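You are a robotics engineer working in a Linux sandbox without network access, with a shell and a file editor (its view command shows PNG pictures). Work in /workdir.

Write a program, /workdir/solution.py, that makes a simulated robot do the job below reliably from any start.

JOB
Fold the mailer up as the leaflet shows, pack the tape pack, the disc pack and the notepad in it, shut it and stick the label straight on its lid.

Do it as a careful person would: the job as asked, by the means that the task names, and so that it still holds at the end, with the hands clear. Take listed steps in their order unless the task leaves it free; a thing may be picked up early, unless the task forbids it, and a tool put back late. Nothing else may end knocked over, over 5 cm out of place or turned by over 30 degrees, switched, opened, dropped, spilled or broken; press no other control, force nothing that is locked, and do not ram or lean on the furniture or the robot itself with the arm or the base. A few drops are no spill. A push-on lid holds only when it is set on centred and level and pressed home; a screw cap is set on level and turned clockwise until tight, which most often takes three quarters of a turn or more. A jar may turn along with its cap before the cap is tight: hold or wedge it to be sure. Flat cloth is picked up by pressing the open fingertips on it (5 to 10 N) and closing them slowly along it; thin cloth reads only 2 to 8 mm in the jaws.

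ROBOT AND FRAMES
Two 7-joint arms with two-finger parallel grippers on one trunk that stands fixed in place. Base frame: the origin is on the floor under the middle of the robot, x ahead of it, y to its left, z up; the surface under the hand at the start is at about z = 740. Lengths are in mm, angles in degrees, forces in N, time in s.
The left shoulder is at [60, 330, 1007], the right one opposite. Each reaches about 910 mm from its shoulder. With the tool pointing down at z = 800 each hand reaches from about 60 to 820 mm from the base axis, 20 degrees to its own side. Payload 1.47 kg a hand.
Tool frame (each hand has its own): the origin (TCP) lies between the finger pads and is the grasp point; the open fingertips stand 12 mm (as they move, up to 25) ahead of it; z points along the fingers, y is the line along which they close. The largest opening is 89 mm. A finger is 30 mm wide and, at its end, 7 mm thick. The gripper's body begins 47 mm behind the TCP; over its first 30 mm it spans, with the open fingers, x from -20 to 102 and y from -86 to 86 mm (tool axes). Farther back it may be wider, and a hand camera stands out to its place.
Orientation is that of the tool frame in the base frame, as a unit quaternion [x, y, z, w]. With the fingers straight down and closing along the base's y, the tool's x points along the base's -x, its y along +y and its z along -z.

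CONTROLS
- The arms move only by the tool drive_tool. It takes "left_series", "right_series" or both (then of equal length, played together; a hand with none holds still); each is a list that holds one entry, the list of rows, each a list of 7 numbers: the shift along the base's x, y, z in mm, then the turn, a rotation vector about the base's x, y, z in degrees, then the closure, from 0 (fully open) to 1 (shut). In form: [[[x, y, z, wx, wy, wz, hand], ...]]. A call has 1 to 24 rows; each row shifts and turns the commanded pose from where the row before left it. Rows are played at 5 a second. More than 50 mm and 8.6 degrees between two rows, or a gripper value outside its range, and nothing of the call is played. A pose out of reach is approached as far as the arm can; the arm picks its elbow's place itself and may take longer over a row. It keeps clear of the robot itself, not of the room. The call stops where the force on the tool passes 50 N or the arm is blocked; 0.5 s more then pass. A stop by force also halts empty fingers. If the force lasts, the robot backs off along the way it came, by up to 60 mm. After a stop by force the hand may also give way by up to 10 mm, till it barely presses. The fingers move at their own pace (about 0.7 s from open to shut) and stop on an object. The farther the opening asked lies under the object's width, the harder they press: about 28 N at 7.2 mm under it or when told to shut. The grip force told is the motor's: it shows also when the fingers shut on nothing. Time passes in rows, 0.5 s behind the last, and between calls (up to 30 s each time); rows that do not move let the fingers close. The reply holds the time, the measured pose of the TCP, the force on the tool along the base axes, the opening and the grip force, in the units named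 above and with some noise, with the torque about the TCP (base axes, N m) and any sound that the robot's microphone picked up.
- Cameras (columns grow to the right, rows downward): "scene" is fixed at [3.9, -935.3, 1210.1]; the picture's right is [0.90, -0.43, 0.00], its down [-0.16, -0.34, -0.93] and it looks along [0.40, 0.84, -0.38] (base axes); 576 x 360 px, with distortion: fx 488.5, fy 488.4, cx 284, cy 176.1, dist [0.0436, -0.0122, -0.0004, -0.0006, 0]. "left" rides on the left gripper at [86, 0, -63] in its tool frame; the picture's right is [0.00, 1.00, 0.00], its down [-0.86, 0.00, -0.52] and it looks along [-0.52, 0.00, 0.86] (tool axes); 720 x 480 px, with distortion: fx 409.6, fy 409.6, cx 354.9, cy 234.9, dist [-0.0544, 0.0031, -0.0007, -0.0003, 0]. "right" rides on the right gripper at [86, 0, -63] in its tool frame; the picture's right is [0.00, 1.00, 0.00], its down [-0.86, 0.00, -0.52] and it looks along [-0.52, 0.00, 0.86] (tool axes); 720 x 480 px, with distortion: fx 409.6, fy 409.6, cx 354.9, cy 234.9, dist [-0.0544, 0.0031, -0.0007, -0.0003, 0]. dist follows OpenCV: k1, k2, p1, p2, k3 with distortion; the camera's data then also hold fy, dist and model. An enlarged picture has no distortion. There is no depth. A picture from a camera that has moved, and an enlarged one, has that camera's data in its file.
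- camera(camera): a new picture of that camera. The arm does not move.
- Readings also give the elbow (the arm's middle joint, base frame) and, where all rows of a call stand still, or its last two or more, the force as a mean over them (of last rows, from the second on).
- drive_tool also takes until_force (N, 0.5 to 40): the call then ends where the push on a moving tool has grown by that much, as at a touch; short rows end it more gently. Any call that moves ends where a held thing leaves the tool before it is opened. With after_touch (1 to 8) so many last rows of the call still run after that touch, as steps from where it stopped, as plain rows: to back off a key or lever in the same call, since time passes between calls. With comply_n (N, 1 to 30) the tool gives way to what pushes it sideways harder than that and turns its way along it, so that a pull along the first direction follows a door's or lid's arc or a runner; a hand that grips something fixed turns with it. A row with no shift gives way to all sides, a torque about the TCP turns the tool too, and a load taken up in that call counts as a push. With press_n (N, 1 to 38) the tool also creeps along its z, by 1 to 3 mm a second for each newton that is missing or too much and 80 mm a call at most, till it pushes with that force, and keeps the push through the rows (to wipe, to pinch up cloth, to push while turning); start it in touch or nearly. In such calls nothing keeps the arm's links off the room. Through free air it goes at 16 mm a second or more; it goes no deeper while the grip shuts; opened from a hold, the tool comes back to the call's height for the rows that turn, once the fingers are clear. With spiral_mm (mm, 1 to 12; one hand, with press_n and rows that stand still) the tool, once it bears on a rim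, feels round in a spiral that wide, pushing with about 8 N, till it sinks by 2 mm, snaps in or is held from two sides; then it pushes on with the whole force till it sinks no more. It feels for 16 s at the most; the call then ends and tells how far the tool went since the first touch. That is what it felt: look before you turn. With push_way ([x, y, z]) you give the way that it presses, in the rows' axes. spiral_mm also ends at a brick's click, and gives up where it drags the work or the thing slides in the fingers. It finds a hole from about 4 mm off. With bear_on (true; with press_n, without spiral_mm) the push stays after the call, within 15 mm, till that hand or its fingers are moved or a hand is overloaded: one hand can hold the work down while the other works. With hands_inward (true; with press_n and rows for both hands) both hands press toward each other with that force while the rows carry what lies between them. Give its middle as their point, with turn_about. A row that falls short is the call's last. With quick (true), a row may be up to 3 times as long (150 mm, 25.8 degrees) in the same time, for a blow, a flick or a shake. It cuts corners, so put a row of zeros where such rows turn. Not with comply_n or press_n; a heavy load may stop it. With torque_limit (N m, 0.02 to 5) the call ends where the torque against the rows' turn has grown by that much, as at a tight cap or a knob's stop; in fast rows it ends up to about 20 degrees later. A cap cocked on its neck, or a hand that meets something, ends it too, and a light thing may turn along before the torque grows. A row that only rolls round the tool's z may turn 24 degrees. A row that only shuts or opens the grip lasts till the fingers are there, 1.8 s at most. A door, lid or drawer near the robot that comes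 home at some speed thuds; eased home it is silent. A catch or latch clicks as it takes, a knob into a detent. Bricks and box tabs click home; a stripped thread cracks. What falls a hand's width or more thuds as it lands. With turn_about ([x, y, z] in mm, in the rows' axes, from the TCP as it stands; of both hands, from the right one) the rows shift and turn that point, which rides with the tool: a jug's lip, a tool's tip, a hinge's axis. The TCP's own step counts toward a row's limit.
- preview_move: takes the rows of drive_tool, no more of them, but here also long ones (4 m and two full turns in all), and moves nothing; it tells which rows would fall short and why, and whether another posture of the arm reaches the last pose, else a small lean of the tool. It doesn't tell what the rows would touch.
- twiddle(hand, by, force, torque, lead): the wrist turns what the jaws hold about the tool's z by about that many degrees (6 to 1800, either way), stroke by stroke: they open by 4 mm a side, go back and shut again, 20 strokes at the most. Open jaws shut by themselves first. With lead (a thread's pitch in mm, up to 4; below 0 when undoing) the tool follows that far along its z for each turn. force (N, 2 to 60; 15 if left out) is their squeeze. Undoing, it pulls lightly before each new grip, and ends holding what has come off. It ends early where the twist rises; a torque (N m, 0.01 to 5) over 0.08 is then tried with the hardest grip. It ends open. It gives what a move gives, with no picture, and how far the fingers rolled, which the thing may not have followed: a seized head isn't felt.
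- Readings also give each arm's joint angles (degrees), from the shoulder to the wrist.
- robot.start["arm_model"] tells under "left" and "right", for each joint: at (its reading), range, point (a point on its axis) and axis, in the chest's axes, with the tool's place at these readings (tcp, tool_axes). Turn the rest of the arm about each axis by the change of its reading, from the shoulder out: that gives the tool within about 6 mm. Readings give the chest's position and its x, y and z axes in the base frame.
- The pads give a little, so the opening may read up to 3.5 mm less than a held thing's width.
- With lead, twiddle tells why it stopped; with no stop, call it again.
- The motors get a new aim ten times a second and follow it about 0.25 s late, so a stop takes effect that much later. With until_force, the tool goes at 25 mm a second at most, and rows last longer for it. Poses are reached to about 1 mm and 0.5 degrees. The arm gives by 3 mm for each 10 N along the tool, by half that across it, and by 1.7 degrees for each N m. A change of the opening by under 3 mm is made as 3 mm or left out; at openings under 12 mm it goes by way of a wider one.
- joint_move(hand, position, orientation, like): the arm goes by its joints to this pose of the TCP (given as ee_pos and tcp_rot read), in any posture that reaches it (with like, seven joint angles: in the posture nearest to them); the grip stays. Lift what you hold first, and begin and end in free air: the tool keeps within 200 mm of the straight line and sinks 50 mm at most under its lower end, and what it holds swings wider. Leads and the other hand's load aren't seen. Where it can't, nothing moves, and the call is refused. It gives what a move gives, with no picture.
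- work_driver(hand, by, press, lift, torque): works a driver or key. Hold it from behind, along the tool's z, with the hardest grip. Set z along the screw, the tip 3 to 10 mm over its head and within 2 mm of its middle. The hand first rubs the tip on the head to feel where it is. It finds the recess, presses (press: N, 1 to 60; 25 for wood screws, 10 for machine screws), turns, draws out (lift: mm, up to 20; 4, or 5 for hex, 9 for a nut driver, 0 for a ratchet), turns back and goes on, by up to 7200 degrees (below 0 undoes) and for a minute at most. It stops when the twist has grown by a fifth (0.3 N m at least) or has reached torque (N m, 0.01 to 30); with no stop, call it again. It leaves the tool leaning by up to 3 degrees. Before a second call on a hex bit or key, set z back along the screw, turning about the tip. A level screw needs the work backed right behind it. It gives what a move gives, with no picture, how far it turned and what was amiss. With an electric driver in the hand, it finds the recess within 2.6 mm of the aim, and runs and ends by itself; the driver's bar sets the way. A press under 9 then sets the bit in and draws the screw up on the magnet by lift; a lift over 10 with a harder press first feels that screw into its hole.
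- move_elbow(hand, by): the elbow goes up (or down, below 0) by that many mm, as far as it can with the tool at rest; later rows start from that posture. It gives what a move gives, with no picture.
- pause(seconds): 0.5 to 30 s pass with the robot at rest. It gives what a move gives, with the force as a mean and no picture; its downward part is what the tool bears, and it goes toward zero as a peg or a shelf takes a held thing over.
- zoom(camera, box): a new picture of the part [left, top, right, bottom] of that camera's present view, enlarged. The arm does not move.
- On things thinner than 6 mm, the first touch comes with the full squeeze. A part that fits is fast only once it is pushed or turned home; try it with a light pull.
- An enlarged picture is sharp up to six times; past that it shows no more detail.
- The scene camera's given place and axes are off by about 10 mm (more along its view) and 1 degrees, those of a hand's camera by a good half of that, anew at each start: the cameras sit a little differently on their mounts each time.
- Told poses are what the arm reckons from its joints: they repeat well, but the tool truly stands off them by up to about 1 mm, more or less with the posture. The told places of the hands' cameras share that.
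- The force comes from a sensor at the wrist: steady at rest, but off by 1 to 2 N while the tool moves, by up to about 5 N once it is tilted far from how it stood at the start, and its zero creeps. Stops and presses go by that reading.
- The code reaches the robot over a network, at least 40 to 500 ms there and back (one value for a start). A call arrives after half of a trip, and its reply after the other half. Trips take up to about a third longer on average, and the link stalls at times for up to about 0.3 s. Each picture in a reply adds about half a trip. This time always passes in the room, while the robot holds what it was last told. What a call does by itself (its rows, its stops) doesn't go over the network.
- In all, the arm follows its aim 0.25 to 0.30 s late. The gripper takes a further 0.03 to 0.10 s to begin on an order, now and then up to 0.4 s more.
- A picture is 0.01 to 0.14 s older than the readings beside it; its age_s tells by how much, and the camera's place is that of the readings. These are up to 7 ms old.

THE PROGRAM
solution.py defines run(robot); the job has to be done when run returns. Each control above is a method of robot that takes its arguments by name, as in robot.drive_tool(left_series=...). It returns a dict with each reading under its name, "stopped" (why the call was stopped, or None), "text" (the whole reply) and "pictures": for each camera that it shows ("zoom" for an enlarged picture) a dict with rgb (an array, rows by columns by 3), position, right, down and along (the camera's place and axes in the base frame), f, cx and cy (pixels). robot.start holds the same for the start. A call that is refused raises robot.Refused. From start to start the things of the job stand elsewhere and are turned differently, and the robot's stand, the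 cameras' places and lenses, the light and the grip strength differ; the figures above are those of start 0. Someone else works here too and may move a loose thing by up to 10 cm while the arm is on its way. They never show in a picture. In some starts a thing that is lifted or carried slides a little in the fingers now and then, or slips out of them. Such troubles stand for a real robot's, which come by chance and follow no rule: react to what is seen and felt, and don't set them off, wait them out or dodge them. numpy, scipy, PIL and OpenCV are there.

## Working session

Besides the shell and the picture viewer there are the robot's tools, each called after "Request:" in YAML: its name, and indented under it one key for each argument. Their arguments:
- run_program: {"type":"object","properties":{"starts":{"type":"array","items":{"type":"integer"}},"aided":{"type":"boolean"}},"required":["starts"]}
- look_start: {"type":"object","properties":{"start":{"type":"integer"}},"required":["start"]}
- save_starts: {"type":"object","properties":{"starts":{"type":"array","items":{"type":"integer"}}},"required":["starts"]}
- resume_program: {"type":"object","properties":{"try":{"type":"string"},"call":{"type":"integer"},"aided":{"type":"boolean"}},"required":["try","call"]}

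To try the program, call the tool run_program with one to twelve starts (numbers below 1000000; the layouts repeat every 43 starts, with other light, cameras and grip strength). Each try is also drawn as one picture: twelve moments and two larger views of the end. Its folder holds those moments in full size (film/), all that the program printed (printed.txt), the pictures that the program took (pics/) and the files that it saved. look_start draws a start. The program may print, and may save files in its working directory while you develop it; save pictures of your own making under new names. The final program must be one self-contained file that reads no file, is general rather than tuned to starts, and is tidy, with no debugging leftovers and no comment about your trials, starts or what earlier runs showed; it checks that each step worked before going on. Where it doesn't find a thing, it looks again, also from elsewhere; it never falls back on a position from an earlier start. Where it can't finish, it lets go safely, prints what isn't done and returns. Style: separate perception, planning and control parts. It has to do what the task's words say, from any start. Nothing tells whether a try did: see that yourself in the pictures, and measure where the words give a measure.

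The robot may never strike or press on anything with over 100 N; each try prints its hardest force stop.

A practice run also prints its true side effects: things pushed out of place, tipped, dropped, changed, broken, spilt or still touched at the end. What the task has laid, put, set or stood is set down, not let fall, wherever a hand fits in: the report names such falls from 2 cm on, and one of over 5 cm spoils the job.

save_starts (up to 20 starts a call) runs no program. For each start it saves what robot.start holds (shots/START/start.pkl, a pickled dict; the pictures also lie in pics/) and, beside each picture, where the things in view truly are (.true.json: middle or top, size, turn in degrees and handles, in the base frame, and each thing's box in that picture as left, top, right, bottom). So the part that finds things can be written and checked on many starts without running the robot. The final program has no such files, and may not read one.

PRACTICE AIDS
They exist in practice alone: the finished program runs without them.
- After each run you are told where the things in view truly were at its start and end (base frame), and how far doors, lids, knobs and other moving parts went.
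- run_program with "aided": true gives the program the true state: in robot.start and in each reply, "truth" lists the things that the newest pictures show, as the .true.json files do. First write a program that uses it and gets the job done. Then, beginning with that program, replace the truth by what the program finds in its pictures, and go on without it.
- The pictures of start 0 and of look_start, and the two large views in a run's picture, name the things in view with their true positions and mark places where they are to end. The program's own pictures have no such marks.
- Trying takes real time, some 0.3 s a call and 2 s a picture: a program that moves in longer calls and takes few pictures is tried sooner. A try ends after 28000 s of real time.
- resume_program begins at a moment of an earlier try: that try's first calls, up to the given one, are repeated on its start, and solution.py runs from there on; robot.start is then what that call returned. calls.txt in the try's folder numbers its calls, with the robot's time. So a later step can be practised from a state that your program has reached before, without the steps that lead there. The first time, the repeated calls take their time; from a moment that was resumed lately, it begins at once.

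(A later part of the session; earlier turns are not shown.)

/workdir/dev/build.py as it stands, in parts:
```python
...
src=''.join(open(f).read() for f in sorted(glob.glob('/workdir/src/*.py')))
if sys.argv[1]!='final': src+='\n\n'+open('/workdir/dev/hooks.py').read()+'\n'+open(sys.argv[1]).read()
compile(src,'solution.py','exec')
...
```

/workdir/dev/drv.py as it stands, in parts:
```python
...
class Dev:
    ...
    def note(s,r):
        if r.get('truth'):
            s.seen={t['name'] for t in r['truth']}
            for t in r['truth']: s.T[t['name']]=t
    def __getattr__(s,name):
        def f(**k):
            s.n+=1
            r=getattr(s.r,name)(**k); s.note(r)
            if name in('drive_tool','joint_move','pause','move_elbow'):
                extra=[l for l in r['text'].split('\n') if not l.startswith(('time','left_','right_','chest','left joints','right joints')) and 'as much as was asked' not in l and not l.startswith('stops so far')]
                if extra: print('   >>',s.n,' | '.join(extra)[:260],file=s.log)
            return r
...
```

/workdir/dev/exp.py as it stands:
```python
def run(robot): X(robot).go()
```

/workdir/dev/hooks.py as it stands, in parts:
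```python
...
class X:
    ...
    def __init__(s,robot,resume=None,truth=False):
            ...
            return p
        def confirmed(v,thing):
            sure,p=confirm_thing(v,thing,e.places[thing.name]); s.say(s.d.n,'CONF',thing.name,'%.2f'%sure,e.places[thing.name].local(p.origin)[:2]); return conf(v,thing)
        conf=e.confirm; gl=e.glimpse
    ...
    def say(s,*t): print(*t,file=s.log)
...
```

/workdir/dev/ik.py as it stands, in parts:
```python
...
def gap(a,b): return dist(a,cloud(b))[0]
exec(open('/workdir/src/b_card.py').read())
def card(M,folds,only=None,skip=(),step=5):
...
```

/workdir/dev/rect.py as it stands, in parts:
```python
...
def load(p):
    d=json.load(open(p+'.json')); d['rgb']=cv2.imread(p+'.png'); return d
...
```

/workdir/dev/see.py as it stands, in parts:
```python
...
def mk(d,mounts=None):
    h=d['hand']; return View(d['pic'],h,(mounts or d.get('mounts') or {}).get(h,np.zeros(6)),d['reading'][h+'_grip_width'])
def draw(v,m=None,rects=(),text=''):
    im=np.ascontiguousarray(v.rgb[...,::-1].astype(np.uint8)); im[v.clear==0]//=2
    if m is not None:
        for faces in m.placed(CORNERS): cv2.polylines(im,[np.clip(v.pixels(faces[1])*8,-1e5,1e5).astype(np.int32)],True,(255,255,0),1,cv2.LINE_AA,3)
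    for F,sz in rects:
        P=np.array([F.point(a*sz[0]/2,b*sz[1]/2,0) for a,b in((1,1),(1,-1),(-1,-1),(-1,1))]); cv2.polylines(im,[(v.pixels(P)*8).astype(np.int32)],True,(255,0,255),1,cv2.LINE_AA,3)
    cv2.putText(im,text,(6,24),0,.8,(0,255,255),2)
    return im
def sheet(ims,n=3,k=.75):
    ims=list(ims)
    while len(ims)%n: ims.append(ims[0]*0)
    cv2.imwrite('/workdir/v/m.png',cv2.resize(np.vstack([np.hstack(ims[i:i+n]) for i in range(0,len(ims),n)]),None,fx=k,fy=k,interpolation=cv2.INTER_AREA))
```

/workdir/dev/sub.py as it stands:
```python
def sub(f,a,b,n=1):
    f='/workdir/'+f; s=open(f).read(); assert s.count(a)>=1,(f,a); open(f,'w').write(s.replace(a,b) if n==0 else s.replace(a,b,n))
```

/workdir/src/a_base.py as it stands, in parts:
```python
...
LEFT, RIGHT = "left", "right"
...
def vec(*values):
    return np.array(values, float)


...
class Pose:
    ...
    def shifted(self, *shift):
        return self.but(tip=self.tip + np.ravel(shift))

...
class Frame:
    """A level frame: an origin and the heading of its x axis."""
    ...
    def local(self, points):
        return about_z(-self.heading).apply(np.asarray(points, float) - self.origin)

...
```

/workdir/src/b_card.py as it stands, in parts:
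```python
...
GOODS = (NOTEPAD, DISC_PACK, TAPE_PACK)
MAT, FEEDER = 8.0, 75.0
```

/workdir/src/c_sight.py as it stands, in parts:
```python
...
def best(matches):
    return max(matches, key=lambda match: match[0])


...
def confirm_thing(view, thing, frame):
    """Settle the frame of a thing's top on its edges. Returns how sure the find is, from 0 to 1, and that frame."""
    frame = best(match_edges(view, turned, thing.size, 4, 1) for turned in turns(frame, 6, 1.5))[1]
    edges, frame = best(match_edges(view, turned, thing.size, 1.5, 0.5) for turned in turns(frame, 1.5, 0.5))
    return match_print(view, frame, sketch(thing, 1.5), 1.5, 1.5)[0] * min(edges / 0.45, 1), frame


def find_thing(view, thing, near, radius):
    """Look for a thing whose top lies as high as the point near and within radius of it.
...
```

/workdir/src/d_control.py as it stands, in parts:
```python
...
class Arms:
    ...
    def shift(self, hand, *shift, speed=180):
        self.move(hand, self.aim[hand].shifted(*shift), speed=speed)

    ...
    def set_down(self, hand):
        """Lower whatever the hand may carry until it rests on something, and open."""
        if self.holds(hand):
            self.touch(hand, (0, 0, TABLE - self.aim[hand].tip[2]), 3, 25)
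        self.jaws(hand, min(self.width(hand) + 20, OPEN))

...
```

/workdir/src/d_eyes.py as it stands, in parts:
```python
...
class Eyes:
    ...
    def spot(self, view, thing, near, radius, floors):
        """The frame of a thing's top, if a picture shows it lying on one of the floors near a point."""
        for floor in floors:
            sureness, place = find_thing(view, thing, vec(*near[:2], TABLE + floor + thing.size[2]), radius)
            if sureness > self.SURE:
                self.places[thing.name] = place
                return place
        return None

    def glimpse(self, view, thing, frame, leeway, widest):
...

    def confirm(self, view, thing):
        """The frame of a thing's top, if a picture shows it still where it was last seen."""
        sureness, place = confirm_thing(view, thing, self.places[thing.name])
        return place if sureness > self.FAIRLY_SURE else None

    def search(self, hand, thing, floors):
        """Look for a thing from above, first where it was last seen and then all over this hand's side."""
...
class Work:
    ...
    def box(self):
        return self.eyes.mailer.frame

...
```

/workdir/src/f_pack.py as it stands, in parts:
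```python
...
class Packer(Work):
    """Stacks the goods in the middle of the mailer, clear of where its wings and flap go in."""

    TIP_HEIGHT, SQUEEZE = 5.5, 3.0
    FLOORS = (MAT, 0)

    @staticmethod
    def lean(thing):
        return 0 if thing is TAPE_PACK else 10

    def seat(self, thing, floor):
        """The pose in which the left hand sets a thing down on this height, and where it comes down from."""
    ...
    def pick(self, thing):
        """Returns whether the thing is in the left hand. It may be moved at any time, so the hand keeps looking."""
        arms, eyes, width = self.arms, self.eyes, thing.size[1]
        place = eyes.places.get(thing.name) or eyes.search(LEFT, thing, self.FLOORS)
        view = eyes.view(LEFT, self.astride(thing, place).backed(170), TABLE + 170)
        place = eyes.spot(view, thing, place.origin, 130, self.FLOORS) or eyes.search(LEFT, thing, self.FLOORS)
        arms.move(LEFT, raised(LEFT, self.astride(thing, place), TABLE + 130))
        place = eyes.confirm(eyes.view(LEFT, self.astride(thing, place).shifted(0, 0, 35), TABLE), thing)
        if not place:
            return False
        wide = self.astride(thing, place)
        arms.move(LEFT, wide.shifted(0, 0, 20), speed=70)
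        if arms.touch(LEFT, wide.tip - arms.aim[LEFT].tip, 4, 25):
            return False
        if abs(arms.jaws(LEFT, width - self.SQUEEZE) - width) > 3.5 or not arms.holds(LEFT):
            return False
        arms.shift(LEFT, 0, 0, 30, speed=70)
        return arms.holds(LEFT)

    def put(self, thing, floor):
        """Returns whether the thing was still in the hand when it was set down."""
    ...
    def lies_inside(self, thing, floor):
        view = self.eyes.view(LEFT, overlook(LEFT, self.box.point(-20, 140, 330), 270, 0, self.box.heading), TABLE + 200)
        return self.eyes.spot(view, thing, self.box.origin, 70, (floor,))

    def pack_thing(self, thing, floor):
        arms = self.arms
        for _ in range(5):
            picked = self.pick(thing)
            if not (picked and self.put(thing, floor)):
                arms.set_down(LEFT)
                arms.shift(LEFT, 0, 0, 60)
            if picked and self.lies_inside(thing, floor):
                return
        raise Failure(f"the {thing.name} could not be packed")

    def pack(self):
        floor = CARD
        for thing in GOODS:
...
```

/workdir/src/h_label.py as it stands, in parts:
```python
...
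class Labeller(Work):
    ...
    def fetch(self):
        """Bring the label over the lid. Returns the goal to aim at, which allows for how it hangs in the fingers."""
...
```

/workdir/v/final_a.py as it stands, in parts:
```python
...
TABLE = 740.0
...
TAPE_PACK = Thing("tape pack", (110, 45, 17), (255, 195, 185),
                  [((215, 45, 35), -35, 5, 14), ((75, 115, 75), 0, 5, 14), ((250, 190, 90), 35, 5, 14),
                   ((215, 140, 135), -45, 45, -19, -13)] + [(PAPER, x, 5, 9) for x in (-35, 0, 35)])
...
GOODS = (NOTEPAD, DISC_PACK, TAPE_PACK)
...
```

```bash
cd /workdir; cat > dev/lg.sh <<'E'
#!/bin/bash
# lg.sh run first last [hand]  : compact log
awk -v a=$2 -v b=$3 '{n=$1; if($1==">>")n=$2; if(n+0>=a && n+0<=b)print}' /workdir/runs/$1/log.txt | if [ -n "$4" ]; then grep -E " $4\(|>>" | sed -E "s/ [LR]\([^)]*\)F\([^)]*\)w[0-9.]+g[0-9]+ E\([^)]*\)J\([^)]*\)/\n&/g" | grep -E "^ $4\(|>>|^[0-9]" | tr -d '\n' | sed -E 's/([0-9]+ [a-z_<]+[*^]?) /\n\1 /g' ; else cat; fi | cut -c1-${W:-200}
E
chmod +x dev/lg.sh; W=150 dev/lg.sh 059_start58 250 312
```

```text
250 lies_inside L(-60,80,200)F(0,1,0)w60.0g0 E(107,275,1296)J(47,4,3,115,-10,55,-124)  
251 lies_inside L(-34,63,237)F(0,1,0)w78.0g0 E(130,243,1283)J(55,12,-9,99,-1,68,48)  
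252 lies_inside L(-20,54,256)F(0,1,1)w88.0g0 E(141,221,1272)J(59,17,-16,89,5,75,134)  
253 SPOT lies_inside disc pack (array([-0.9, -2.5]), '0.5')
254 pick L(-79,309,187)F(0,1,0)w70.0g0 E(40,404,1295)J(56,-23,-29,140,-12,61,-49)  
255 SPOT pick tape pack (array([0.4, 0.8]), '0.0')
256 pick L(-78,312,130)F(0,1,0)w70.0g0 E(60,384,1300)J(58,-17,-33,146,-12,50,-50)  
257 pick L(-76,311,54)F(0,1,0)w70.0g0 E(96,330,1303)J(59,-5,-36,150,-5,34,-56)  
258 CONF tape pack 0.73 [-1.  -0.5]
259 pick L(-78,311,38)F(0,1,0)w70.0g0 E(104,317,1301)J(60,-2,-36,151,-2,30,-58)  
260 pick L(-77,313,18)F(0,1,0)w70.0g0 E(115,296,1298)J(60,3,-35,152,4,26,-63)  
261 pick L(-78,312,18)F(0,1,0)w44.5g5 E(115,296,1298)J(60,3,-35,152,4,26,-63)  
262 pick L(-78,313,44)F(0,1,-1)w44.5g5 E(97,327,1302)J(59,-4,-36,151,-4,32,-57)  
   >> 263 heard: thud | stopped in row 10 (left hand): the held thing left the tool; the commanded pose is now the measured one
263 put L(-73,249,130)F(0,1,0)w42.0g0 E(78,342,1304)J(56,-9,-24,139,-5,50,0)  
264 pack_thing L(-73,248,130)F(0,1,0)w62.0g0 E(78,342,1304)J(56,-9,-24,139,-5,50,0)  
265 pack_thing L(-73,249,193)F(0,0,0)w62.0g0 E(61,363,1303)J(55,-14,-22,133,-6,61,1)  
266 lies_inside L(-73,249,200)F(0,0,0)w62.0g0 E(60,363,1303)J(55,-15,-22,132,-6,62,1)  
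267 lies_inside L(-21,55,254)F(0,1,0)w87.2g0 E(140,221,1272)J(60,17,-17,89,5,74,133)  
268 SPOT lies_inside tape pack None
269 pick L(-78,310,188)F(0,1,0)w68.5g0 E(41,399,1296)J(54,-22,-28,140,-11,61,-50)  
270 SPOT pick tape pack None
271 pick L(-77,312,301)F(0,1,0)w68.5g0 E(29,414,1291)J(55,-26,-25,124,-11,80,-50)  
272 pick L(-77,306,300)F(0,1,0)w88.8g0 E(12,464,1268)J(58,-36,-36,133,-2,69,-63)  
273 pick L(-77,306,300)F(0,1,0)w88.8g0 E(12,464,1268)J(58,-36,-35,133,-2,68,-63)  
274 SPOT pick tape pack (array([0.9, 0. ]), '0.5')
275 pick L(-72,270,129)F(0,1,0)w68.8g0 E(72,347,1304)J(52,-11,-22,141,-5,49,-19)  
276 pick L(-72,269,54)F(0,1,0)w68.8g0 E(106,304,1300)J(52,0,-23,146,0,34,-23)  
277 CONF tape pack 0.74 [-2.5 -1.5]
278 pick L(-74,270,38)F(0,1,0)w68.8g0 E(113,295,1298)J(52,2,-22,147,2,31,-24)  
279 pick L(-75,270,18)F(0,1,0)w68.8g0 E(124,280,1293)J(51,6,-21,147,5,27,-27)  
280 pick L(-75,270,18)F(0,1,0)w44.8g5 E(124,281,1293)J(51,6,-21,147,5,27,-27)  
281 pick L(-75,271,43)F(0,1,0)w44.8g6 E(107,303,1300)J(51,0,-22,147,0,33,-24)  
282 put L(-32,0,117)F(0,1,-1)w44.8g5 E(160,171,1238)J(62,29,-14,93,8,59,136)  
283 put L(-16,-1,50)F(0,1,0)w44.8g6 E(178,151,1213)J(60,36,-13,93,10,52,134)  
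284 put L(-16,-1,41)F(0,1,0)w44.5g6 E(180,148,1210)J(60,37,-13,93,10,51,134)  
285 put L(-16,-1,41)F(-1,1,0)w55.2g0 E(180,148,1210)J(60,37,-13,93,10,51,134)  
286 put L(-32,0,96)F(0,0,0)w55.2g0 E(162,167,1234)J(62,30,-14,95,8,56,136)  M(0,2,1) -1 t0
287 put L(-60,81,130)F(0,1,0)w55.2g0 E(128,233,1280)J(62,14,-16,114,4,54,135)  
288 lies_inside L(-60,80,200)F(-1,1,0)w55.2g0 E(118,252,1288)J(62,9,-16,107,3,64,136)  
289 lies_inside L(-21,54,254)F(0,1,0)w88.8g0 E(142,221,1272)J(59,17,-16,89,5,74,133)  
290 SPOT lies_inside tape pack (array([-2. , -2.7]), '0.5')
291 crease_flap_ L(-20,54,299)F(0,1,0)w88.8g0 E(142,223,1272)J(59,17,-16,82,5,81,134)  
292 crease_flap_ L(10,114,325)F(0,0,0)w88.8g0 E(142,245,1280)J(54,14,-18,83,4,84,127)  
293 SEE crease_flap_ ag 0.90 err [-0.7  1.9] -0.7 moved 1,0 lid 1/-0
294 crease_flap_ L(-59,239,300)F(0,1,0)w0.0g18 E(62,360,1303)J(55,-14,-20,115,-5,79,127)  M(-1,2,1) -1 t0
295 crease_flap_ L(-60,240,240)F(0,0,0)w0.0g17 E(64,356,1303)J(54,-13,-20,124,-5,69,127)  
296 take_wall R(-69,-100,300)F(0,0,0)w40.5g0 E(-99,-361,1257)J(13,-43,6,144,-3,58,-161)  
297 take_wall R(-69,-99,150)F(0,1,0)w40.5g0 E(-59,-347,1279)J(12,-34,9,164,-4,29,-157)  
298 take_wall R(-47,-100,94)F(0,0,0)w40.5g0 E(14,-324,1301)J(6,-19,12,164,-11,13,-153)  
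299 take_wall R(-28,-99,49)F(-1,1,7)w9.5g23 E(88,-313,1303)J(-17,-5,28,160,-38,3,-132)  M(-1,1,2) 0 t0
300 crease_flap L(61,120,252)F(0,1,0)w59.5g0 E(194,418,1258)J(128,-29,-103,121,56,41,68)  M(-2,0,2) 0 t0
301 crease_flap L(62,64,228)F(0,1,-1)w2.8g20 E(234,407,1236)J(141,-36,-107,118,55,32,67)  
   >> 302 the left forearm leant on something, up to 25 N | stopped in row 15 (left hand): the arm was blocked (forearm on something outside); the com
302 crease_flap L(28,63,205)F(-1,0,0)w3.2g20 E(301,498,961)J(135,-100,-87,144,23,-36,-11) Lid=2 T=71 M(-2,0,2) -1 t0
302 RETRY left a move was stopped in row 15 (left hand): the arm was blocked (forearm on something outside); the commanded pose is now the measured on
   >> 303 the left forearm leant on something, up to 71 N | hardest press of base, trunk or arm so far: 69 N | stopped in row 3 (left hand): the arm w
303 letgo L(27,62,204)F(0,1,0)w3.2g20 E(301,499,961)J(135,-99,-87,144,22,-35,-11)  M(-1,-1,2) -1 t0
   >> 304 the left forearm leant on something, up to 26 N | hardest press of base, trunk or arm so far: 69 N
304 letgo L(28,64,206)F(0,1,2)w23.2g1 E(301,499,961)J(135,-99,-87,144,22,-36,-11) Lid=4 T=55 M(0,0,2) -1 t0
   >> 305 the left forearm leant on something, up to 40 N | hardest press of base, trunk or arm so far: 69 N | stopped in row 2 (left hand): the arm w
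305 letgo L(23,63,211)F(0,1,1)w23.2g1 E(299,501,963)J(134,-99,-87,145,22,-36,-11) Lid=6 T=46 M(-1,0,2) -1 t0
   >> 306 the left forearm leant on something, up to 14 N | hardest press of base, trunk or arm so far: 69 N
306 letgo L(23,64,299)F(0,1,0)w22.8g0 E(300,502,1046)J(135,-85,-75,143,34,-34,-3) Lid=-1 T=28 
   >> 307 hardest press of base, trunk or arm so far: 69 N
307 letgo* L(23,63,300)F(0,1,0)w22.8g0 E(82,313,1303)J(21,-5,9,137,128,49,-38)  
   >> 308 hardest press of base, trunk or arm so far: 69 N
308 letgo L(-15,547,301)F(0,1,0)w22.8g0 E(32,327,1303)J(-11,-15,-2,117,0,79,26)  
308 RETRY right a move was stopped in row 15 (left hand): the arm was blocked (forearm on something outside); the commanded pose is now the measured o
   >> 309 hardest press of base, trunk or arm so far: 69 N
309 letgo R(-28,-100,48)F(0,1,1)w9.5g23 E(90,-313,1303)J(-18,-4,29,160,-39,3,-131)  
   >> 310 hardest press of base, trunk or arm so far: 69 N
310 letgo R(-28,-100,49)F(0,1,1)w29.5g0 E(90,-313,1303)J(-18,-4,29,160,-39,3,-131) rWT=90 M(-1,0,1) -1 t0
   >> 311 hardest press of base, trunk or arm so far: 69 N
311 letgo R(-58,-100,121)F(0,1,0)w29.5g0 E(-28,-333,1291)J(8,-27,11,165,-5,21,-156)  
   >> 312 hardest press of base, trunk or arm so far: 69 N
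312 letgo R(-58,-99,301)F(0,1,0)w29.5g0 E(-90,-356,1263)J(12,-41,6,143,-2,56,-161)  
```

```bash
cd /workdir; cat > dev/t1.py <<'E'
exec(open('/workdir/dev/see.py').read())
ims=[]
for run,a,b in (('059_start78',246,290),('059_start58',267,280)):
  for f in sorted(glob.glob(f'/workdir/runs/{run}/look_*.pkl')):
    n=int(f.split('look_')[1][:3])
    if a<=n<=b:
        d=pickle.load(open(f,'rb')); ims.append(draw(mk(d),text=str(n)+' '+str(d['T']['tape pack']['tilt'])))
sheet(ims[:16],4,.5)
E
python3 dev/t1.py; W=130 dev/lg.sh 059_start78 241 266
```

```text
241 lies_inside L(-18,55,253)F(0,0,0)w87.2g0 E(125,284,1294)J(29,5,10,104,-1,71,130)  
242 SPOT lies_inside disc pack (array([1.4, 2.3]), '-0.5')
243 pick L(-106,375,188)F(0,0,0)w68.0g0 E(-45,436,1265)J(35,-38,-31,149,-20,67,-77)  
244 SPOT pick tape pack (array([ 1.2, -1.1]), '-0.5')
245 pick L(-106,376,130)F(0,0,0)w68.0g0 E(-25,425,1276)J(34,-33,-35,155,-22,55,-77)  
246 pick L(-106,376,53)F(0,0,0)w68.0g0 E(33,393,1297)J(37,-19,-41,161,-23,36,-79)  
247 CONF tape pack 0.04 [2.5 0.7]
248 pack_thing L(-105,376,54)F(0,0,1)w88.0g0 E(31,395,1296)J(36,-20,-41,162,-23,35,-79)  
249 pack_thing L(-105,376,119)F(0,0,0)w88.0g0 E(-17,422,1279)J(35,-31,-37,157,-23,51,-77)  
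250 pick L(-106,376,171)F(0,0,0)w88.0g0 E(-39,432,1268)J(34,-37,-33,152,-21,62,-77)  
251 pick L(-106,375,187)F(0,0,0)w68.8g0 E(-45,434,1265)J(34,-38,-31,149,-21,66,-77)  
252 SPOT pick tape pack (array([ 0.4, -0.6]), '-0.5')
253 pick L(-49,376,130)F(0,0,0)w68.8g0 E(35,392,1297)J(38,-19,-39,146,-15,51,-77)  
254 pick L(-50,375,54)F(0,0,0)w68.8g0 E(88,353,1302)J(41,-6,-43,151,-8,33,-82)  
255 CONF tape pack 0.74 [2.5 1.5]
256 pick L(-48,373,38)F(0,0,0)w68.8g0 E(104,339,1301)J(43,-2,-44,152,-3,30,-85)  
257 pick L(-48,373,18)F(0,0,1)w68.8g0 E(125,319,1297)J(43,3,-43,151,5,27,-92)  
258 pick L(-47,373,18)F(0,0,0)w44.8g6 E(126,318,1297)J(43,4,-42,151,6,27,-92)  
259 pick L(-49,372,43)F(0,0,0)w44.8g6 E(96,346,1302)J(42,-4,-43,151,-5,33,-84)  
   >> 260 heard: thud | stopped in row 20 (left hand): the held thing left the tool; the commanded pose is now the measured one
260 put L(-56,160,130)F(0,0,0)w42.0g0 E(84,319,1304)J(36,-5,-6,136,-1,50,74)  
261 pack_thing L(-55,160,130)F(0,0,0)w62.0g0 E(84,319,1304)J(36,-5,-6,136,-1,50,74)  
262 pack_thing L(-56,161,193)F(0,0,0)w62.0g0 E(63,334,1305)J(36,-10,-5,130,-1,60,74)  
263 lies_inside L(-55,160,200)F(0,0,0)w62.0g0 E(64,333,1305)J(36,-10,-5,128,-1,62,74)  
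264 lies_inside L(-20,53,254)F(0,0,1)w88.8g0 E(121,281,1294)J(38,5,1,104,0,71,130)  
265 SPOT lies_inside tape pack None
266 pick L(-49,376,189)F(0,0,0)w69.2g0 E(10,404,1291)J(37,-25,-35,140,-15,62,-76)  
```

View /workdir/v/m.png

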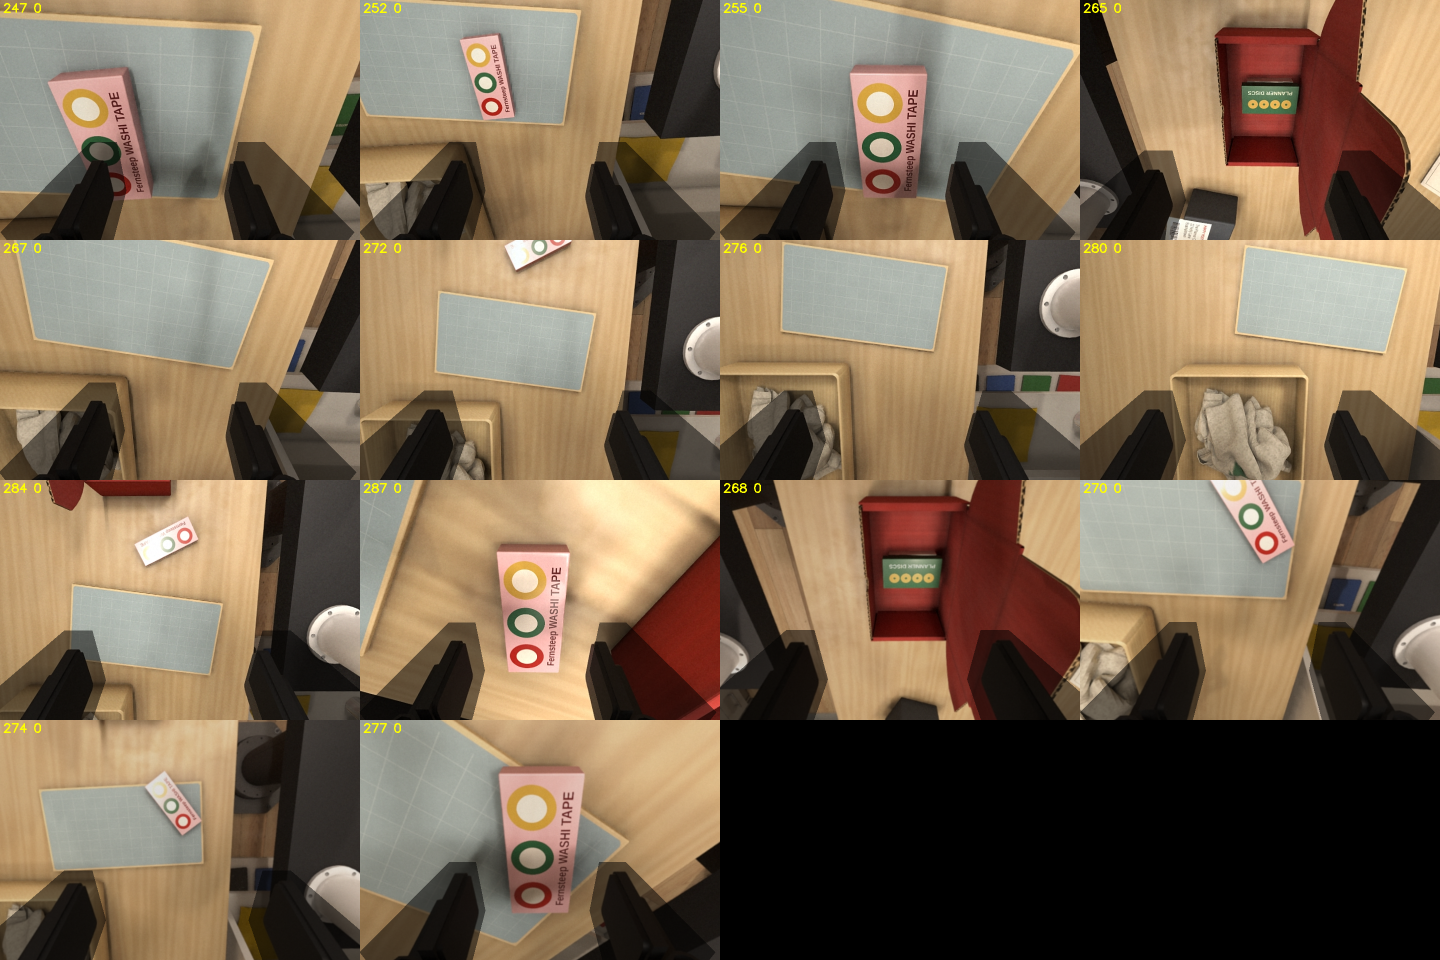

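```bash
cd /workdir; ls runs/059_start58 | grep -v -E "look_|ck_"; sed -n '300,302p' runs/059_start58/calls.txt | cut -c1-400; grep -c thud runs/05[78]_*/log.txt
```

```text
calls.txt
dbg_01.png
film
film.png
log.txt
pics
printed.txt
solution.py
300 618.8 s drive_tool
301 621.7 s drive_tool
302 625.4 s drive_tool
runs/057_start44/log.txt:0
runs/057_start45/log.txt:0
runs/057_start58/log.txt:0
runs/057_start59/log.txt:0
runs/057_start65/log.txt:0
runs/057_start79/log.txt:0
runs/058_start44/log.txt:0
runs/058_start58/log.txt:0
runs/058_start65/log.txt:0
runs/058_start79/log.txt:0
```

```bash
cd /workdir
python3 - <<'E'
exec(open('dev/sub.py').read())
sub('dev/drv.py',"            r=getattr(s.r,name)(**k); s.note(r)\n","""            r=getattr(s.r,name)(**k); s.note(r)
            if 'left_ee_pos' in r:
                with open('rec.pkl','ab') as fh: pickle.dump((s.n,name,k,{a:b for a,b in r.items() if a not in('pictures','truth')}),fh)
""")
sub('src/d_eyes.py','''        for floor in floors:
            sureness, place = find_thing(view, thing, vec(*near[:2], TABLE + floor + thing.size[2]), radius)
            if sureness > self.SURE:
                self.places[thing.name] = place
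                return place
        return None
''','''        sureness, place = best(find_thing(view, thing, vec(*near[:2], TABLE + floor + thing.size[2]), radius)
                               for floor in floors)
        if sureness < self.SURE:
            return None
        self.places[thing.name] = place
        return place
''')
sub('src/f_pack.py',"5.5, 3.0","5.5, 4.5")
E
cat > dev/t1.py <<'E'
exec(open('/workdir/dev/see.py').read())
for run in ('059_start78','059_start58','059_start63','059_start65','059_start79'):
  for f in sorted(glob.glob(f'/workdir/runs/{run}/look_*pick*.pkl')):
    d=pickle.load(open(f,'rb')); v=mk(d); tip=np.array(d['reading']['left_ee_pos'])
    for th in GOODS:
        t=d['T'][th.name]; c=np.array(t['centre'])
        if np.linalg.norm(c[:2]-tip[:2])<(45 if tip[2]<1000 else 200) and th.name in d['seen'] and (tip[2]<1000 or th is TAPE_PACK):
            print(f[-24:-9],th.name,'h %.0f'%(tip[2]-740),'floor %.0f'%(c[2]-740-th.size[2]/2),['%.2f'%find_thing(v,th,vec(*c[:2],740+fl+th.size[2]),20)[0] for fl in (8,0)])
E
python3 dev/t1.py
```

```text
tart78/look_205 notepad h 204 floor 8 ['0.92', '0.92']
tart78/look_208 notepad h 71 floor 8 ['0.69', '0.42']
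tart78/look_225 disc pack h 205 floor 8 ['0.95', '0.94']
tart78/look_228 disc pack h 71 floor 8 ['0.87', '0.63']
tart78/look_244 tape pack h 207 floor 8 ['0.93', '0.92']
tart78/look_255 tape pack h 73 floor 8 ['0.73', '0.63']
tart78/look_272 tape pack h 312 floor -0 ['0.06', '0.06']
tart78/look_284 tape pack h 311 floor -0 ['0.62', '0.69']
tart78/look_287 tape pack h 72 floor -0 ['0.30', '0.90']
tart78/look_292 tape pack h 207 floor -0 ['0.74', '0.86']
tart78/look_295 tape pack h 72 floor -0 ['0.35', '0.88']
tart78/look_300 tape pack h 208 floor -0 ['0.71', '0.82']
tart78/look_303 tape pack h 73 floor -0 ['0.34', '0.89']
tart58/look_217 notepad h 203 floor 8 ['0.94', '0.94']
tart58/look_220 notepad h 71 floor 8 ['0.73', '0.41']
tart58/look_236 disc pack h 204 floor 8 ['0.96', '0.93']
tart58/look_239 disc pack h 72 floor 8 ['0.87', '0.46']
tart58/look_255 tape pack h 207 floor 8 ['0.94', '0.77']
tart58/look_258 tape pack h 74 floor 8 ['0.71', '0.54']
tart58/look_270 tape pack h 208 floor 8 ['0.19', '0.26']
tart58/look_274 tape pack h 312 floor 8 ['0.82', '0.81']
tart58/look_277 tape pack h 73 floor 8 ['0.75', '0.54']
tart63/look_206 notepad h 204 floor 8 ['0.94', '0.93']
tart63/look_209 notepad h 72 floor 8 ['0.72', '0.50']
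tart63/look_226 disc pack h 204 floor 8 ['0.96', '0.94']
tart63/look_229 disc pack h 71 floor 8 ['0.87', '0.52']
tart63/look_245 tape pack h 206 floor 8 ['0.95', '0.87']
tart63/look_248 tape pack h 72 floor 8 ['0.80', '0.63']
tart65/look_207 notepad h 202 floor 8 ['0.93', '0.93']
tart65/look_210 notepad h 71 floor 8 ['0.79', '0.57']
tart65/look_226 disc pack h 204 floor 8 ['0.95', '0.94']
tart65/look_229 disc pack h 72 floor 8 ['0.85', '0.50']
tart65/look_245 tape pack h 209 floor 8 ['0.88', '0.65']
tart65/look_248 tape pack h 72 floor 8 ['0.75', '0.64']
tart79/look_201 notepad h 203 floor 8 ['0.93', '0.92']
tart79/look_204 notepad h 71 floor 8 ['0.61', '0.47']
tart79/look_221 disc pack h 204 floor 8 ['0.96', '0.95']
tart79/look_224 disc pack h 72 floor 8 ['0.87', '0.84']
tart79/look_240 tape pack h 206 floor 8 ['0.93', '0.93']
tart79/look_243 tape pack h 72 floor 8 ['0.73', '0.66']
```

```bash
cd /workdir; python3 - <<'E'
exec(open('dev/sub.py').read())
sub('src/d_eyes.py','''    def confirm(self, view, thing):
        """The frame of a thing's top, if a picture shows it still where it was last seen."""
        sureness, place = confirm_thing(view, thing, self.places[thing.name])
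''','''    def confirm(self, view, thing, floors):
        """The frame of a thing's top, if a close picture shows it on one of the floors where it was last seen."""
        last = self.places[thing.name]
        sureness, place = best(confirm_thing(view, thing, Frame(top_of(thing, last.origin, floor), last.heading))
                               for floor in floors)
''')
sub('src/d_eyes.py','''        sureness, place = best(find_thing(view, thing, vec(*near[:2], TABLE + floor + thing.size[2]), radius)
                               for floor in floors)
''','''        sureness, place = best(find_thing(view, thing, top_of(thing, near, floor), radius) for floor in floors)
''')
sub('src/b_card.py','''MAT, FEEDER = 8.0, 75.0
''','''MAT, FEEDER = 8.0, 75.0


def top_of(thing, place, floor):
    """The middle of a thing's top when it lies at a place on a floor this high over the table."""
    return vec(*place[:2], TABLE + floor + thing.size[2])
''')
sub('src/f_pack.py',"shifted(0, 0, 35), TABLE), thing)","shifted(0, 0, 35), TABLE), thing, self.FLOORS)")
sub('src/f_pack.py','''            if not (picked and self.put(thing, floor)):
                arms.set_down(LEFT)
                arms.shift(LEFT, 0, 0, 60)
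            if picked and self.lies_inside(thing, floor):
                return
''','''            if not (picked and self.put(thing, floor)):
                arms.set_down(LEFT)
                arms.shift(LEFT, 0, 0, 60)
            if picked:
                self.eyes.places[thing.name] = Frame(arms.aim[LEFT].tip, 0)
                if self.lies_inside(thing, floor):
                    return
                self.eyes.search(LEFT, thing, self.FLOORS)
''')
sub('dev/hooks.py',"""        def confirmed(v,thing):
            sure,p=confirm_thing(v,thing,e.places[thing.name]); s.say(s.d.n,'CONF',thing.name,'%.2f'%sure,e.places[thing.name].local(p.origin)[:2]); return conf(v,thing)""","""        def confirmed(v,thing,*r):
            p=conf(v,thing,*r); s.say(s.d.n,'CONF',thing.name,p and ('%.2f'%confirm_thing(v,thing,p)[0],e.places[thing.name].local(p.origin))); return p""")
sub('dev/rep.py',"""        elif 'CONF' in l and float(re.search(r' (-?\\d\\.\\d\\d) ',l)[1])<.55: out.append(l)\n""","")
E
echo "def run(robot): X(robot,resume=('059_start78','6')).go(8)" > dev/exp.py; python3 dev/build.py dev/exp.py
```

```text
(no output)
```

Request:
resume_program:
  try: "059_start78"
  call: 202
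  aided: true

```text
start 78: the program ran to its end; ended at 716 s after 149 calls; force stops 0; side effects: none; picture: runs/060_start78/film.png
truly, at the start (base frame, mm): mailer middle [449.0, -31.0, 741.0], turned -54.0 degrees; tape pack middle [361.0, 337.0, 756.0], turned -94.0 degrees; mailer inside top [452.0, -29.0, 743.0], turned -54.0 degrees; disc pack middle [460.0, 324.0, 756.0], turned -101.0 degrees; notepad middle [560.0, 311.0, 756.0], turned -92.0 degrees; label middle [312.0, -352.0, 815.0], turned -105.0 degrees; mailer right front ear middle [445.0, -191.0, 741.0], turned to -0.0 degrees (shut 90.0, open 0.0); mailer front wall middle [369.0, -88.0, 741.0], turned to 0.0 degrees (shut 90.0, open 0.0); mailer right outer wall middle [530.0, -145.0, 741.0], turned to 0.0 degrees (shut 90.0, open 0.0); mailer right wall top middle [553.0, -177.0, 741.0], turned to 0.0 degrees (shut 90.0, open 0.0); mailer right inner wall middle [576.0, -209.0, 741.0], turned to 0.0 degrees (shut 90.0, open 0.0); mailer right back ear middle [601.0, -78.0, 741.0], turned to 0.0 degrees (shut 90.0, open 0.0); mailer back wall middle [528.0, 26.0, 741.0], turned to -0.0 degrees (shut 90.0, open 0.0); label feeder middle [348.0, -362.0, 777.0], turned -105.0 degrees; goods board middle [460.0, 324.0, 744.0], turned -97.0 degrees; mailer left front ear middle [296.0, 16.0, 741.0], turned to -0.0 degrees (shut 90.0, open 0.0)
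truly, at the end (base frame, mm): mailer middle [467.0, -39.0, 741.0], turned -89.0 degrees; tape pack middle [456.0, -41.0, 784.0], turned 91.0 degrees; disc pack middle [477.0, -37.0, 768.0], turned -179.0 degrees; notepad middle [476.0, -38.0, 751.0], turned -179.0 degrees; label middle [312.0, -352.0, 815.0], turned -105.0 degrees; mailer right wall top middle [469.0, -139.0, 814.0], turned to 91.7 degrees (shut 90.0, open 0.0); mailer lid middle [467.0, -39.0, 812.0], turned to 91.5 degrees (shut 90.0, open 0.0); mailer right lid wing middle [470.0, -130.0, 785.0], turned to 92.0 degrees (shut 90.0, open 0.0); mailer right outer wall middle [469.0, -142.0, 778.0], turned to 89.6 degrees (shut 90.0, open 0.0); mailer right inner wall middle [469.0, -135.0, 778.0], turned to 87.7 degrees (shut 90.0, open 0.0); mailer right back ear middle [502.0, -138.0, 776.0], turned to 89.6 degrees (shut 90.0, open 0.0); mailer right front ear middle [434.0, -139.0, 777.0], turned to 89.5 degrees (shut 90.0, open 0.0); mailer back wall middle [528.0, -37.0, 778.0], turned to 90.7 degrees (shut 90.0, open 0.0); mailer front wall middle [405.0, -40.0, 778.0], turned to 89.4 degrees (shut 90.0, open 0.0); mailer tuck flap middle [408.0, -40.0, 777.0], turned to 88.1 degrees (shut 90.0, open 0.0); goods board middle [460.0, 324.0, 744.0], turned -97.0 degrees
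truly, parts that move: mailer right front ear turns from 90 (shut) to 0 (open) degrees: -0 at the start, -36.5 to 143.6 on the way, 89.5 at the end; mailer front wall turns from 90 (shut) to 0 (open) degrees: 0 at the start, 0 to 150.4 on the way, 89.4 at the end; mailer right outer wall turns from 90 (shut) to 0 (open) degrees: 0 at the start, 0 to 90.3 on the way, 89.6 at the end; mailer right wall top turns from 90 (shut) to 0 (open) degrees: 0 at the start, 0 to 98 on the way, 91.7 at the end; mailer right inner wall turns from 90 (shut) to 0 (open) degrees: 0 at the start, 0 to 109.2 on the way, 87.7 at the end; mailer right back ear turns from 90 (shut) to 0 (open) degrees: 0 at the start, -8.1 to 149.5 on the way, 89.6 at the end; mailer back wall turns from 90 (shut) to 0 (open) degrees: -0 at the start, -0 to 145.5 on the way, 90.7 at the end; mailer left front ear turns from 90 (shut) to 0 (open) degrees: -0 at the start, -36.5 to 139.5 on the way, 89.5 at the end
DONE 8
```

```bash
cd /workdir; python3 dev/rep.py 060; grep -E "put|CONF" runs/060*/log.txt | cut -c1-110
```

```text
start78 ag>=0.83 err<=4.3 79/77 91/92 | [] | ['CK 8 351 t 716.1 box 466,-39 1']
     247 CONF tape pack None
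     >> 260 heard: thud | stopped in row 20 (left hand): the held thing left the tool; the commanded pose is now the measured one
     265 SPOT lies_inside tape pack None
     291 SEE crease_flap_ ag 0.90 err [-4.1 -1.4] 0.1 moved 2,0 lid 0/-0
     343 SEE tuck_in ag 0.97 err [ 1.9 -0.6] -0.1 moved -8,1 lid 79/77
     >> 347 stopped in row 3 (right hand): the held thing left the tool; the commanded pose is now the measured one
     L elbow max y (449, 1278, '328crease_flap_')  L: R:
208 CONF notepad ('0.69', array([1., 0., 0.]))
213 put L(-4,0,109)F(0,0,0)w52.0g17 E(169,249,1272)J(31,17,14,114,-16,44,-123)  
214 put L(4,0,17)F(0,0,0)w52.0g17 E(206,221,1243)J(34,28,9,116,-22,31,-119)  
215 put L(4,1,7)F(0,0,1)w52.0g17 E(210,218,1239)J(34,29,9,116,-22,30,-119)  
216 put L(4,1,7)F(0,0,0)w62.4g0 E(211,218,1238)J(34,29,9,115,-22,31,-119)  
217 put L(-4,0,91)F(0,0,0)w62.4g0 E(175,244,1268)J(32,19,13,116,-17,40,-122)  
218 put L(-61,80,129)F(0,0,0)w62.4g0 E(90,300,1302)J(28,-2,14,135,-10,40,-130)  
228 CONF disc pack ('0.88', array([ 1.5, -0. ,  0. ]))
233 put L(-4,0,109)F(0,0,0)w49.6g11 E(158,241,1274)J(40,16,4,115,-12,43,-126)  
234 put L(4,0,35)F(0,0,0)w49.6g11 E(189,217,1250)J(40,25,3,116,-15,33,-124)  
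235 put L(4,0,24)F(0,0,1)w49.6g10 E(194,214,1246)J(40,26,3,116,-16,32,-123)  
236 put L(4,0,24)F(0,0,0)w59.6g0 E(194,214,1246)J(40,26,3,116,-16,32,-123)  
237 put L(-4,0,90)F(0,0,0)w59.6g0 E(167,237,1268)J(39,18,6,116,-14,40,-125)  
238 put L(-60,80,130)F(0,0,0)w60.0g0 E(91,300,1302)J(36,-2,6,135,-11,41,-129)  
247 CONF tape pack None
255 CONF tape pack ('0.74', array([2.5, 1. , 0. ]))
260 put L(-55,166,130)F(0,0,0)w40.4g0 E(82,323,1304)J(38,-6,-8,136,-1,50,70)  
275 CONF tape pack ('0.86', array([2.5, 0.5, 0. ]))
280 put L(-32,0,116)F(0,0,0)w44.4g11 E(163,244,1273)J(37,17,8,111,-3,53,137)  
281 put L(-15,0,49)F(0,0,0)w44.4g10 E(193,223,1251)J(37,25,7,111,-4,44,137)  
282 put L(-16,0,41)F(0,0,1)w44.4g10 E(197,220,1247)J(37,26,7,111,-4,44,136)  
283 put L(-16,0,41)F(0,0,0)w54.8g0 E(197,220,1247)J(37,26,7,111,-4,44,137)  M(-2,-2,1) 0 t0
284 put L(-33,1,96)F(0,0,0)w54.8g0 E(170,238,1268)J(37,19,7,112,-3,50,137)  
285 put L(-60,80,131)F(0,0,1)w54.8g0 E(111,290,1298)J(33,2,6,127,0,50,131)  
```

```bash
cd /workdir; sed -i 's/5.5, 4.5/5.5, 4.0/' src/f_pack.py; cat > dev/kin.py <<'E'
"""replica of the robot's IK"""
import pickle,numpy as np,cv2
from scipy.spatial.transform import Rotation
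AM=pickle.load(open('/workdir/shots/5/start.pkl','rb'))['arm_model']
AM={h:{k:np.array(v,float) for k,v in m.items()} for h,m in AM.items() if h in('left','right')}
for m in AM.values(): m['axis']/=np.linalg.norm(m['axis'],axis=1,keepdims=True)
def fk(h,q):
    m=AM[h]; R=np.eye(3); p=np.array([0,0,1007.]); ax=np.empty((7,3)); pt=np.empty((7,3)); d=np.radians(q-m['at'])
    for i in range(7):
        a=m['axis'][i]; c=m['point'][i]; ax[i]=R@a; pt[i]=R@c+p
        r=cv2.Rodrigues(a*d[i])[0]; p=p+R@(c-r@c); R=R@r
    return R@m['tcp']+p,R@m['tool_axes'].T,ax,pt
def solve(h,q,tp,tR,P):
    lo,hi=AM[h]['range'].T
    for it in range(P.get('n',12)):
        p,R,ax,pt=fk(h,q); e=np.r_[(tp-p)/1000,cv2.Rodrigues(tR@R.T)[0].ravel()*P.get('rw',.3)]
        if it and np.abs(e).max()<2e-4: break
        J=np.vstack([np.cross(ax,p-pt).T/1000,ax.T*P.get('rw',.3)])
        w=np.array(P.get('w',[1]*7),float)
        d=w*(J.T@np.linalg.solve((J*w)@J.T+P.get('damp',1e-4)*np.eye(6),e))
        if it==0 and 'null' in P:
            n=np.linalg.svd(J)[2][-1]; d=d+n*P['null'](h,q,n,ax,pt)
        d*=min(1,.3/max(np.abs(d).max(),1e-9)); q=np.clip(q+np.degrees(d),lo,hi)
    p,R,ax,pt=fk(h,q)
    return q,np.linalg.norm(tp-p),np.degrees(np.linalg.norm(cv2.Rodrigues(tR@R.T)[0])),pt[3]
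def play(h,q,rows,P,sub=2):
    p,R,_,_=fk(h,q)
    for r in rows:
        for _ in range(sub):
            p=p+np.array(r[:3])/sub; R=cv2.Rodrigues(np.radians(r[3:6])/sub)[0]@R; q=solve(h,q,p,R,P)[0]
    return q
def records(run):
    out=[]
    with open(f'/workdir/runs/{run}/rec.pkl','rb') as f:
        try:
            while True: out.append(pickle.load(f))
        except EOFError: return out
def cases(run):
    R=records(run); C=[]
    for a,b in zip(R,R[1:]):
        if b[1]=='drive_tool' and not b[3]['stopped'] and set(b[2])<={'left_series','right_series'} and 'out of reach' not in b[3]['text']:
            for h in('left','right'):
                if h+'_series' in b[2]: C.append((b[0],h,np.array(a[3][h+'_joint angles']),b[2][h+'_series'][0],np.array(b[3][h+'_joint angles'])))
    return C
E
cat > dev/t2.py <<'E'
exec(open('/workdir/dev/kin.py').read())
np.set_printoptions(precision=0,suppress=True,linewidth=200)
C=[c for c in cases('060_start78') if np.abs(c[2]-c[4]).max()>8]
print(len(C))
for n,h,q0,rows,q1 in C[::2]:
    q=play(h,q0,rows,{}); p,R,ax,pt=fk(h,q1); J=np.vstack([np.cross(ax,p-pt).T/1000,ax.T]); nv=np.linalg.svd(J)[2][-1]; nv*=np.sign(nv[2])
    print(n,h[0],len(rows),q0,q1,'err %.0f'%((q1-q)@nv),'rest %.0f'%np.linalg.norm((q1-q)-nv*((q1-q)@nv)))
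E
python3 dev/t2.py
```

```text
82
206 l 2 [ 14.   8.  -4. 111. -10.  63. -78.] [ 11.  12.  -5. 116. -11.  53. -80.] err 0 rest 1
213 l 20 [ 13.  20.  -7. 120. -12.  42. -78.] [  31.   17.   14.  114.  -16.   44. -123.] err 2 rest 0
217 l 5 [  34.   29.    9.  115.  -22.   31. -119.] [  32.   19.   13.  116.  -18.   40. -122.] err 1 rest 1
219 l 2 [  28.   -2.   14.  135.  -10.   40. -130.] [  28.   -8.   14.  128.   -7.   52. -133.] err -0 rest 1
221 l 11 [ 22.   1.  18. 112.  -2.  65.  47.] [ 23.   5.  16. 104.  -1.  71. 130.] err 0 rest 0
224 l 2 [ 16. -12.  -3. 133. -11.  60. -68.] [ 16. -12.  -5. 134. -13.  59. -83.] err 0 rest 0
227 l 2 [ 14.  -7.  -8. 139. -15.  48. -85.] [ 13.   3.  -8. 144. -17.  34. -82.] err 0 rest 0
234 l 6 [  40.   16.    4.  115.  -12.   42. -126.] [  40.   25.    3.  116.  -15.   33. -124.] err 1 rest 0
238 l 3 [  39.   18.    6.  116.  -14.   40. -125.] [  36.   -2.    6.  135.  -11.   41. -129.] err 1 rest 1
240 l 24 [  36.   -8.    6.  129.   -8.   52. -133.] [ 28.   0.  12. 113.  -2.  64.  42.] err 1 rest 0
243 l 24 [ 29.   5.  10. 104.  -1.  71. 130.] [ 35. -38. -32. 148. -21.  67. -77.] err -5 rest 1
246 l 2 [ 34. -33. -36. 156. -24.  55. -77.] [ 38. -18. -44. 162. -22.  34. -80.] err 1 rest 0
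250 l 2 [ 34. -30. -38. 158. -24.  49. -77.] [ 35. -37. -34. 152. -22.  62. -77.] err -1 rest 0
254 l 2 [ 40. -19. -40. 146. -16.  51. -77.] [ 43.  -6. -45. 151.  -8.  34. -83.] err 1 rest 1
262 l 2 [ 38.  -6.  -8. 136.  -1.  50.  70.] [ 38. -11.  -8. 131.  -2.  60.  70.] err 1 rest 0
267 l 24 [ 39.   5.  -0.  98.   0.  78. 129.] [ 44. -19. -19. 125.  12.  66. -55.] err -1 rest 1
271 l 18 [ 45. -22. -21. 127.  11.  65. -69.] [ 26. -11.   1. 134.   0.  58.  54.] err 2 rest 0
274 l 2 [ 26.  -7.   1. 138.   0.  49.  53.] [ 26.   4.   1. 143.   0.  33.  54.] err 0 rest 0
281 l 6 [ 37.  17.   8. 111.  -3.  53. 137.] [ 37.  25.   7. 111.  -4.  44. 136.] err -0 rest 0
286 l 2 [ 33.   2.   6. 127.  -0.  50. 130.] [ 33.  -2.   6. 120.  -0.  62. 130.] err 0 rest 0
290 l 2 [ 33.   4.   6.  98.  -1.  78. 130.] [ 28.   3.   3.  96.   0.  81. 122.] err 0 rest 1
293 l 2 [ 23. -20.  -2. 121.  -1.  79. 112.] [ 22. -19.  -2. 130.  -1.  70. 112.] err 1 rest 1
295 r 4 [  41.  -33.   -4.  137.  -18.   59. -137.] [  37.  -23.   -5.  155.  -26.   31. -128.] err -0 rest 1
297 r 7 [  32.  -10.   -4.  155.  -34.   18. -122.] [  28.    2.   -4.  150.  -51.   11. -108.] err 1 rest 2
300 l 20 [ 43.  14. -36. 119.  83.  74.  53.] [ 46.  21. -35. 146. 131.  95. -83.] err -3 rest 1
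303 l 4 [ 49.   1. -34. 140. 109.  57. -14.] [ 42. -16. -42. 149.  88.  56.  -7.] err -3 rest 0
305 l 23 [ 41.  27. -40. 115.  78.  71.  48.] [ 56.  11. -31. 137. 121.  40.  10.] err 3 rest 1
308 l 2 [ 48.  10. -36. 136.  87.  52.  36.] [ 45.  -2. -40. 140.  72.  52.  42.] err 1 rest 1
311 r 24 [  36.  -23.   -3.  156.  -25.   31. -129.] [  3. -27.  12. 143.   5.  56.   6.] err -1 rest 1
313 l 24 [ 45.  -2. -40. 140.  72.  52.  42.] [ 53. -22. -35. 144.  10.  43. -54.] err -4 rest 0
315 l 3 [  70.  -24.  -39.  136.  -17.   64. -138.] [  70.  -26.  -34.  121.  -14.   82. -138.] err 1 rest 0
317 l 4 [  71.  -23.  -21.  127.  -28.   63. -118.] [  67.  -14.  -23.  144.  -36.   37. -109.] err 2 rest 1
319 l 7 [  65.   -2.  -25.  144.  -37.   25. -108.] [  62.    8.  -26.  142.  -38.   16. -106.] err 1 rest 0
321 r 23 [-18.  23.  17. 114.  54.  61.  52.] [-12.   7.  26. 141. 106.  40.   8.] err -1 rest 0
324 r 2 [-18.   8.  19. 136.  71.  53.  35.] [-23.   1.  14. 136.  64.  62.  39.] err -0 rest 0
327 l 4 [  69.  -14.  -25.  144.  -36.   37. -108.] [  72.  -23.  -22.  127.  -29.   64. -118.] err -0 rest 1
330 r 4 [-23.   1.  14. 136.  64.  63.  39.] [-24. -12.  12. 127.  57.  77.  57.] err -1 rest 0
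333 r 3 [-21.  -4.  42. 102.   3.  81. 110.] [  8.  44.  42.  44. -14. 117. 129.] err -2 rest 1
336 r 24 [ -2.  41.  44.  77. -13.  90. 130.] [-11.  17.  50. 124. -20.  45. 140.] err 2 rest 2
341 r 3 [-16.   0.  53. 102.  -0.  78. 126.] [-22.  -5.  42. 103.   4.  81. 108.] err -1 rest 1
349 r 5 [ 21.   7.  18. 126.  -4.  48.  40.] [ 20.  -2.  18. 104.   0.  78.  37.] err 0 rest 0
```

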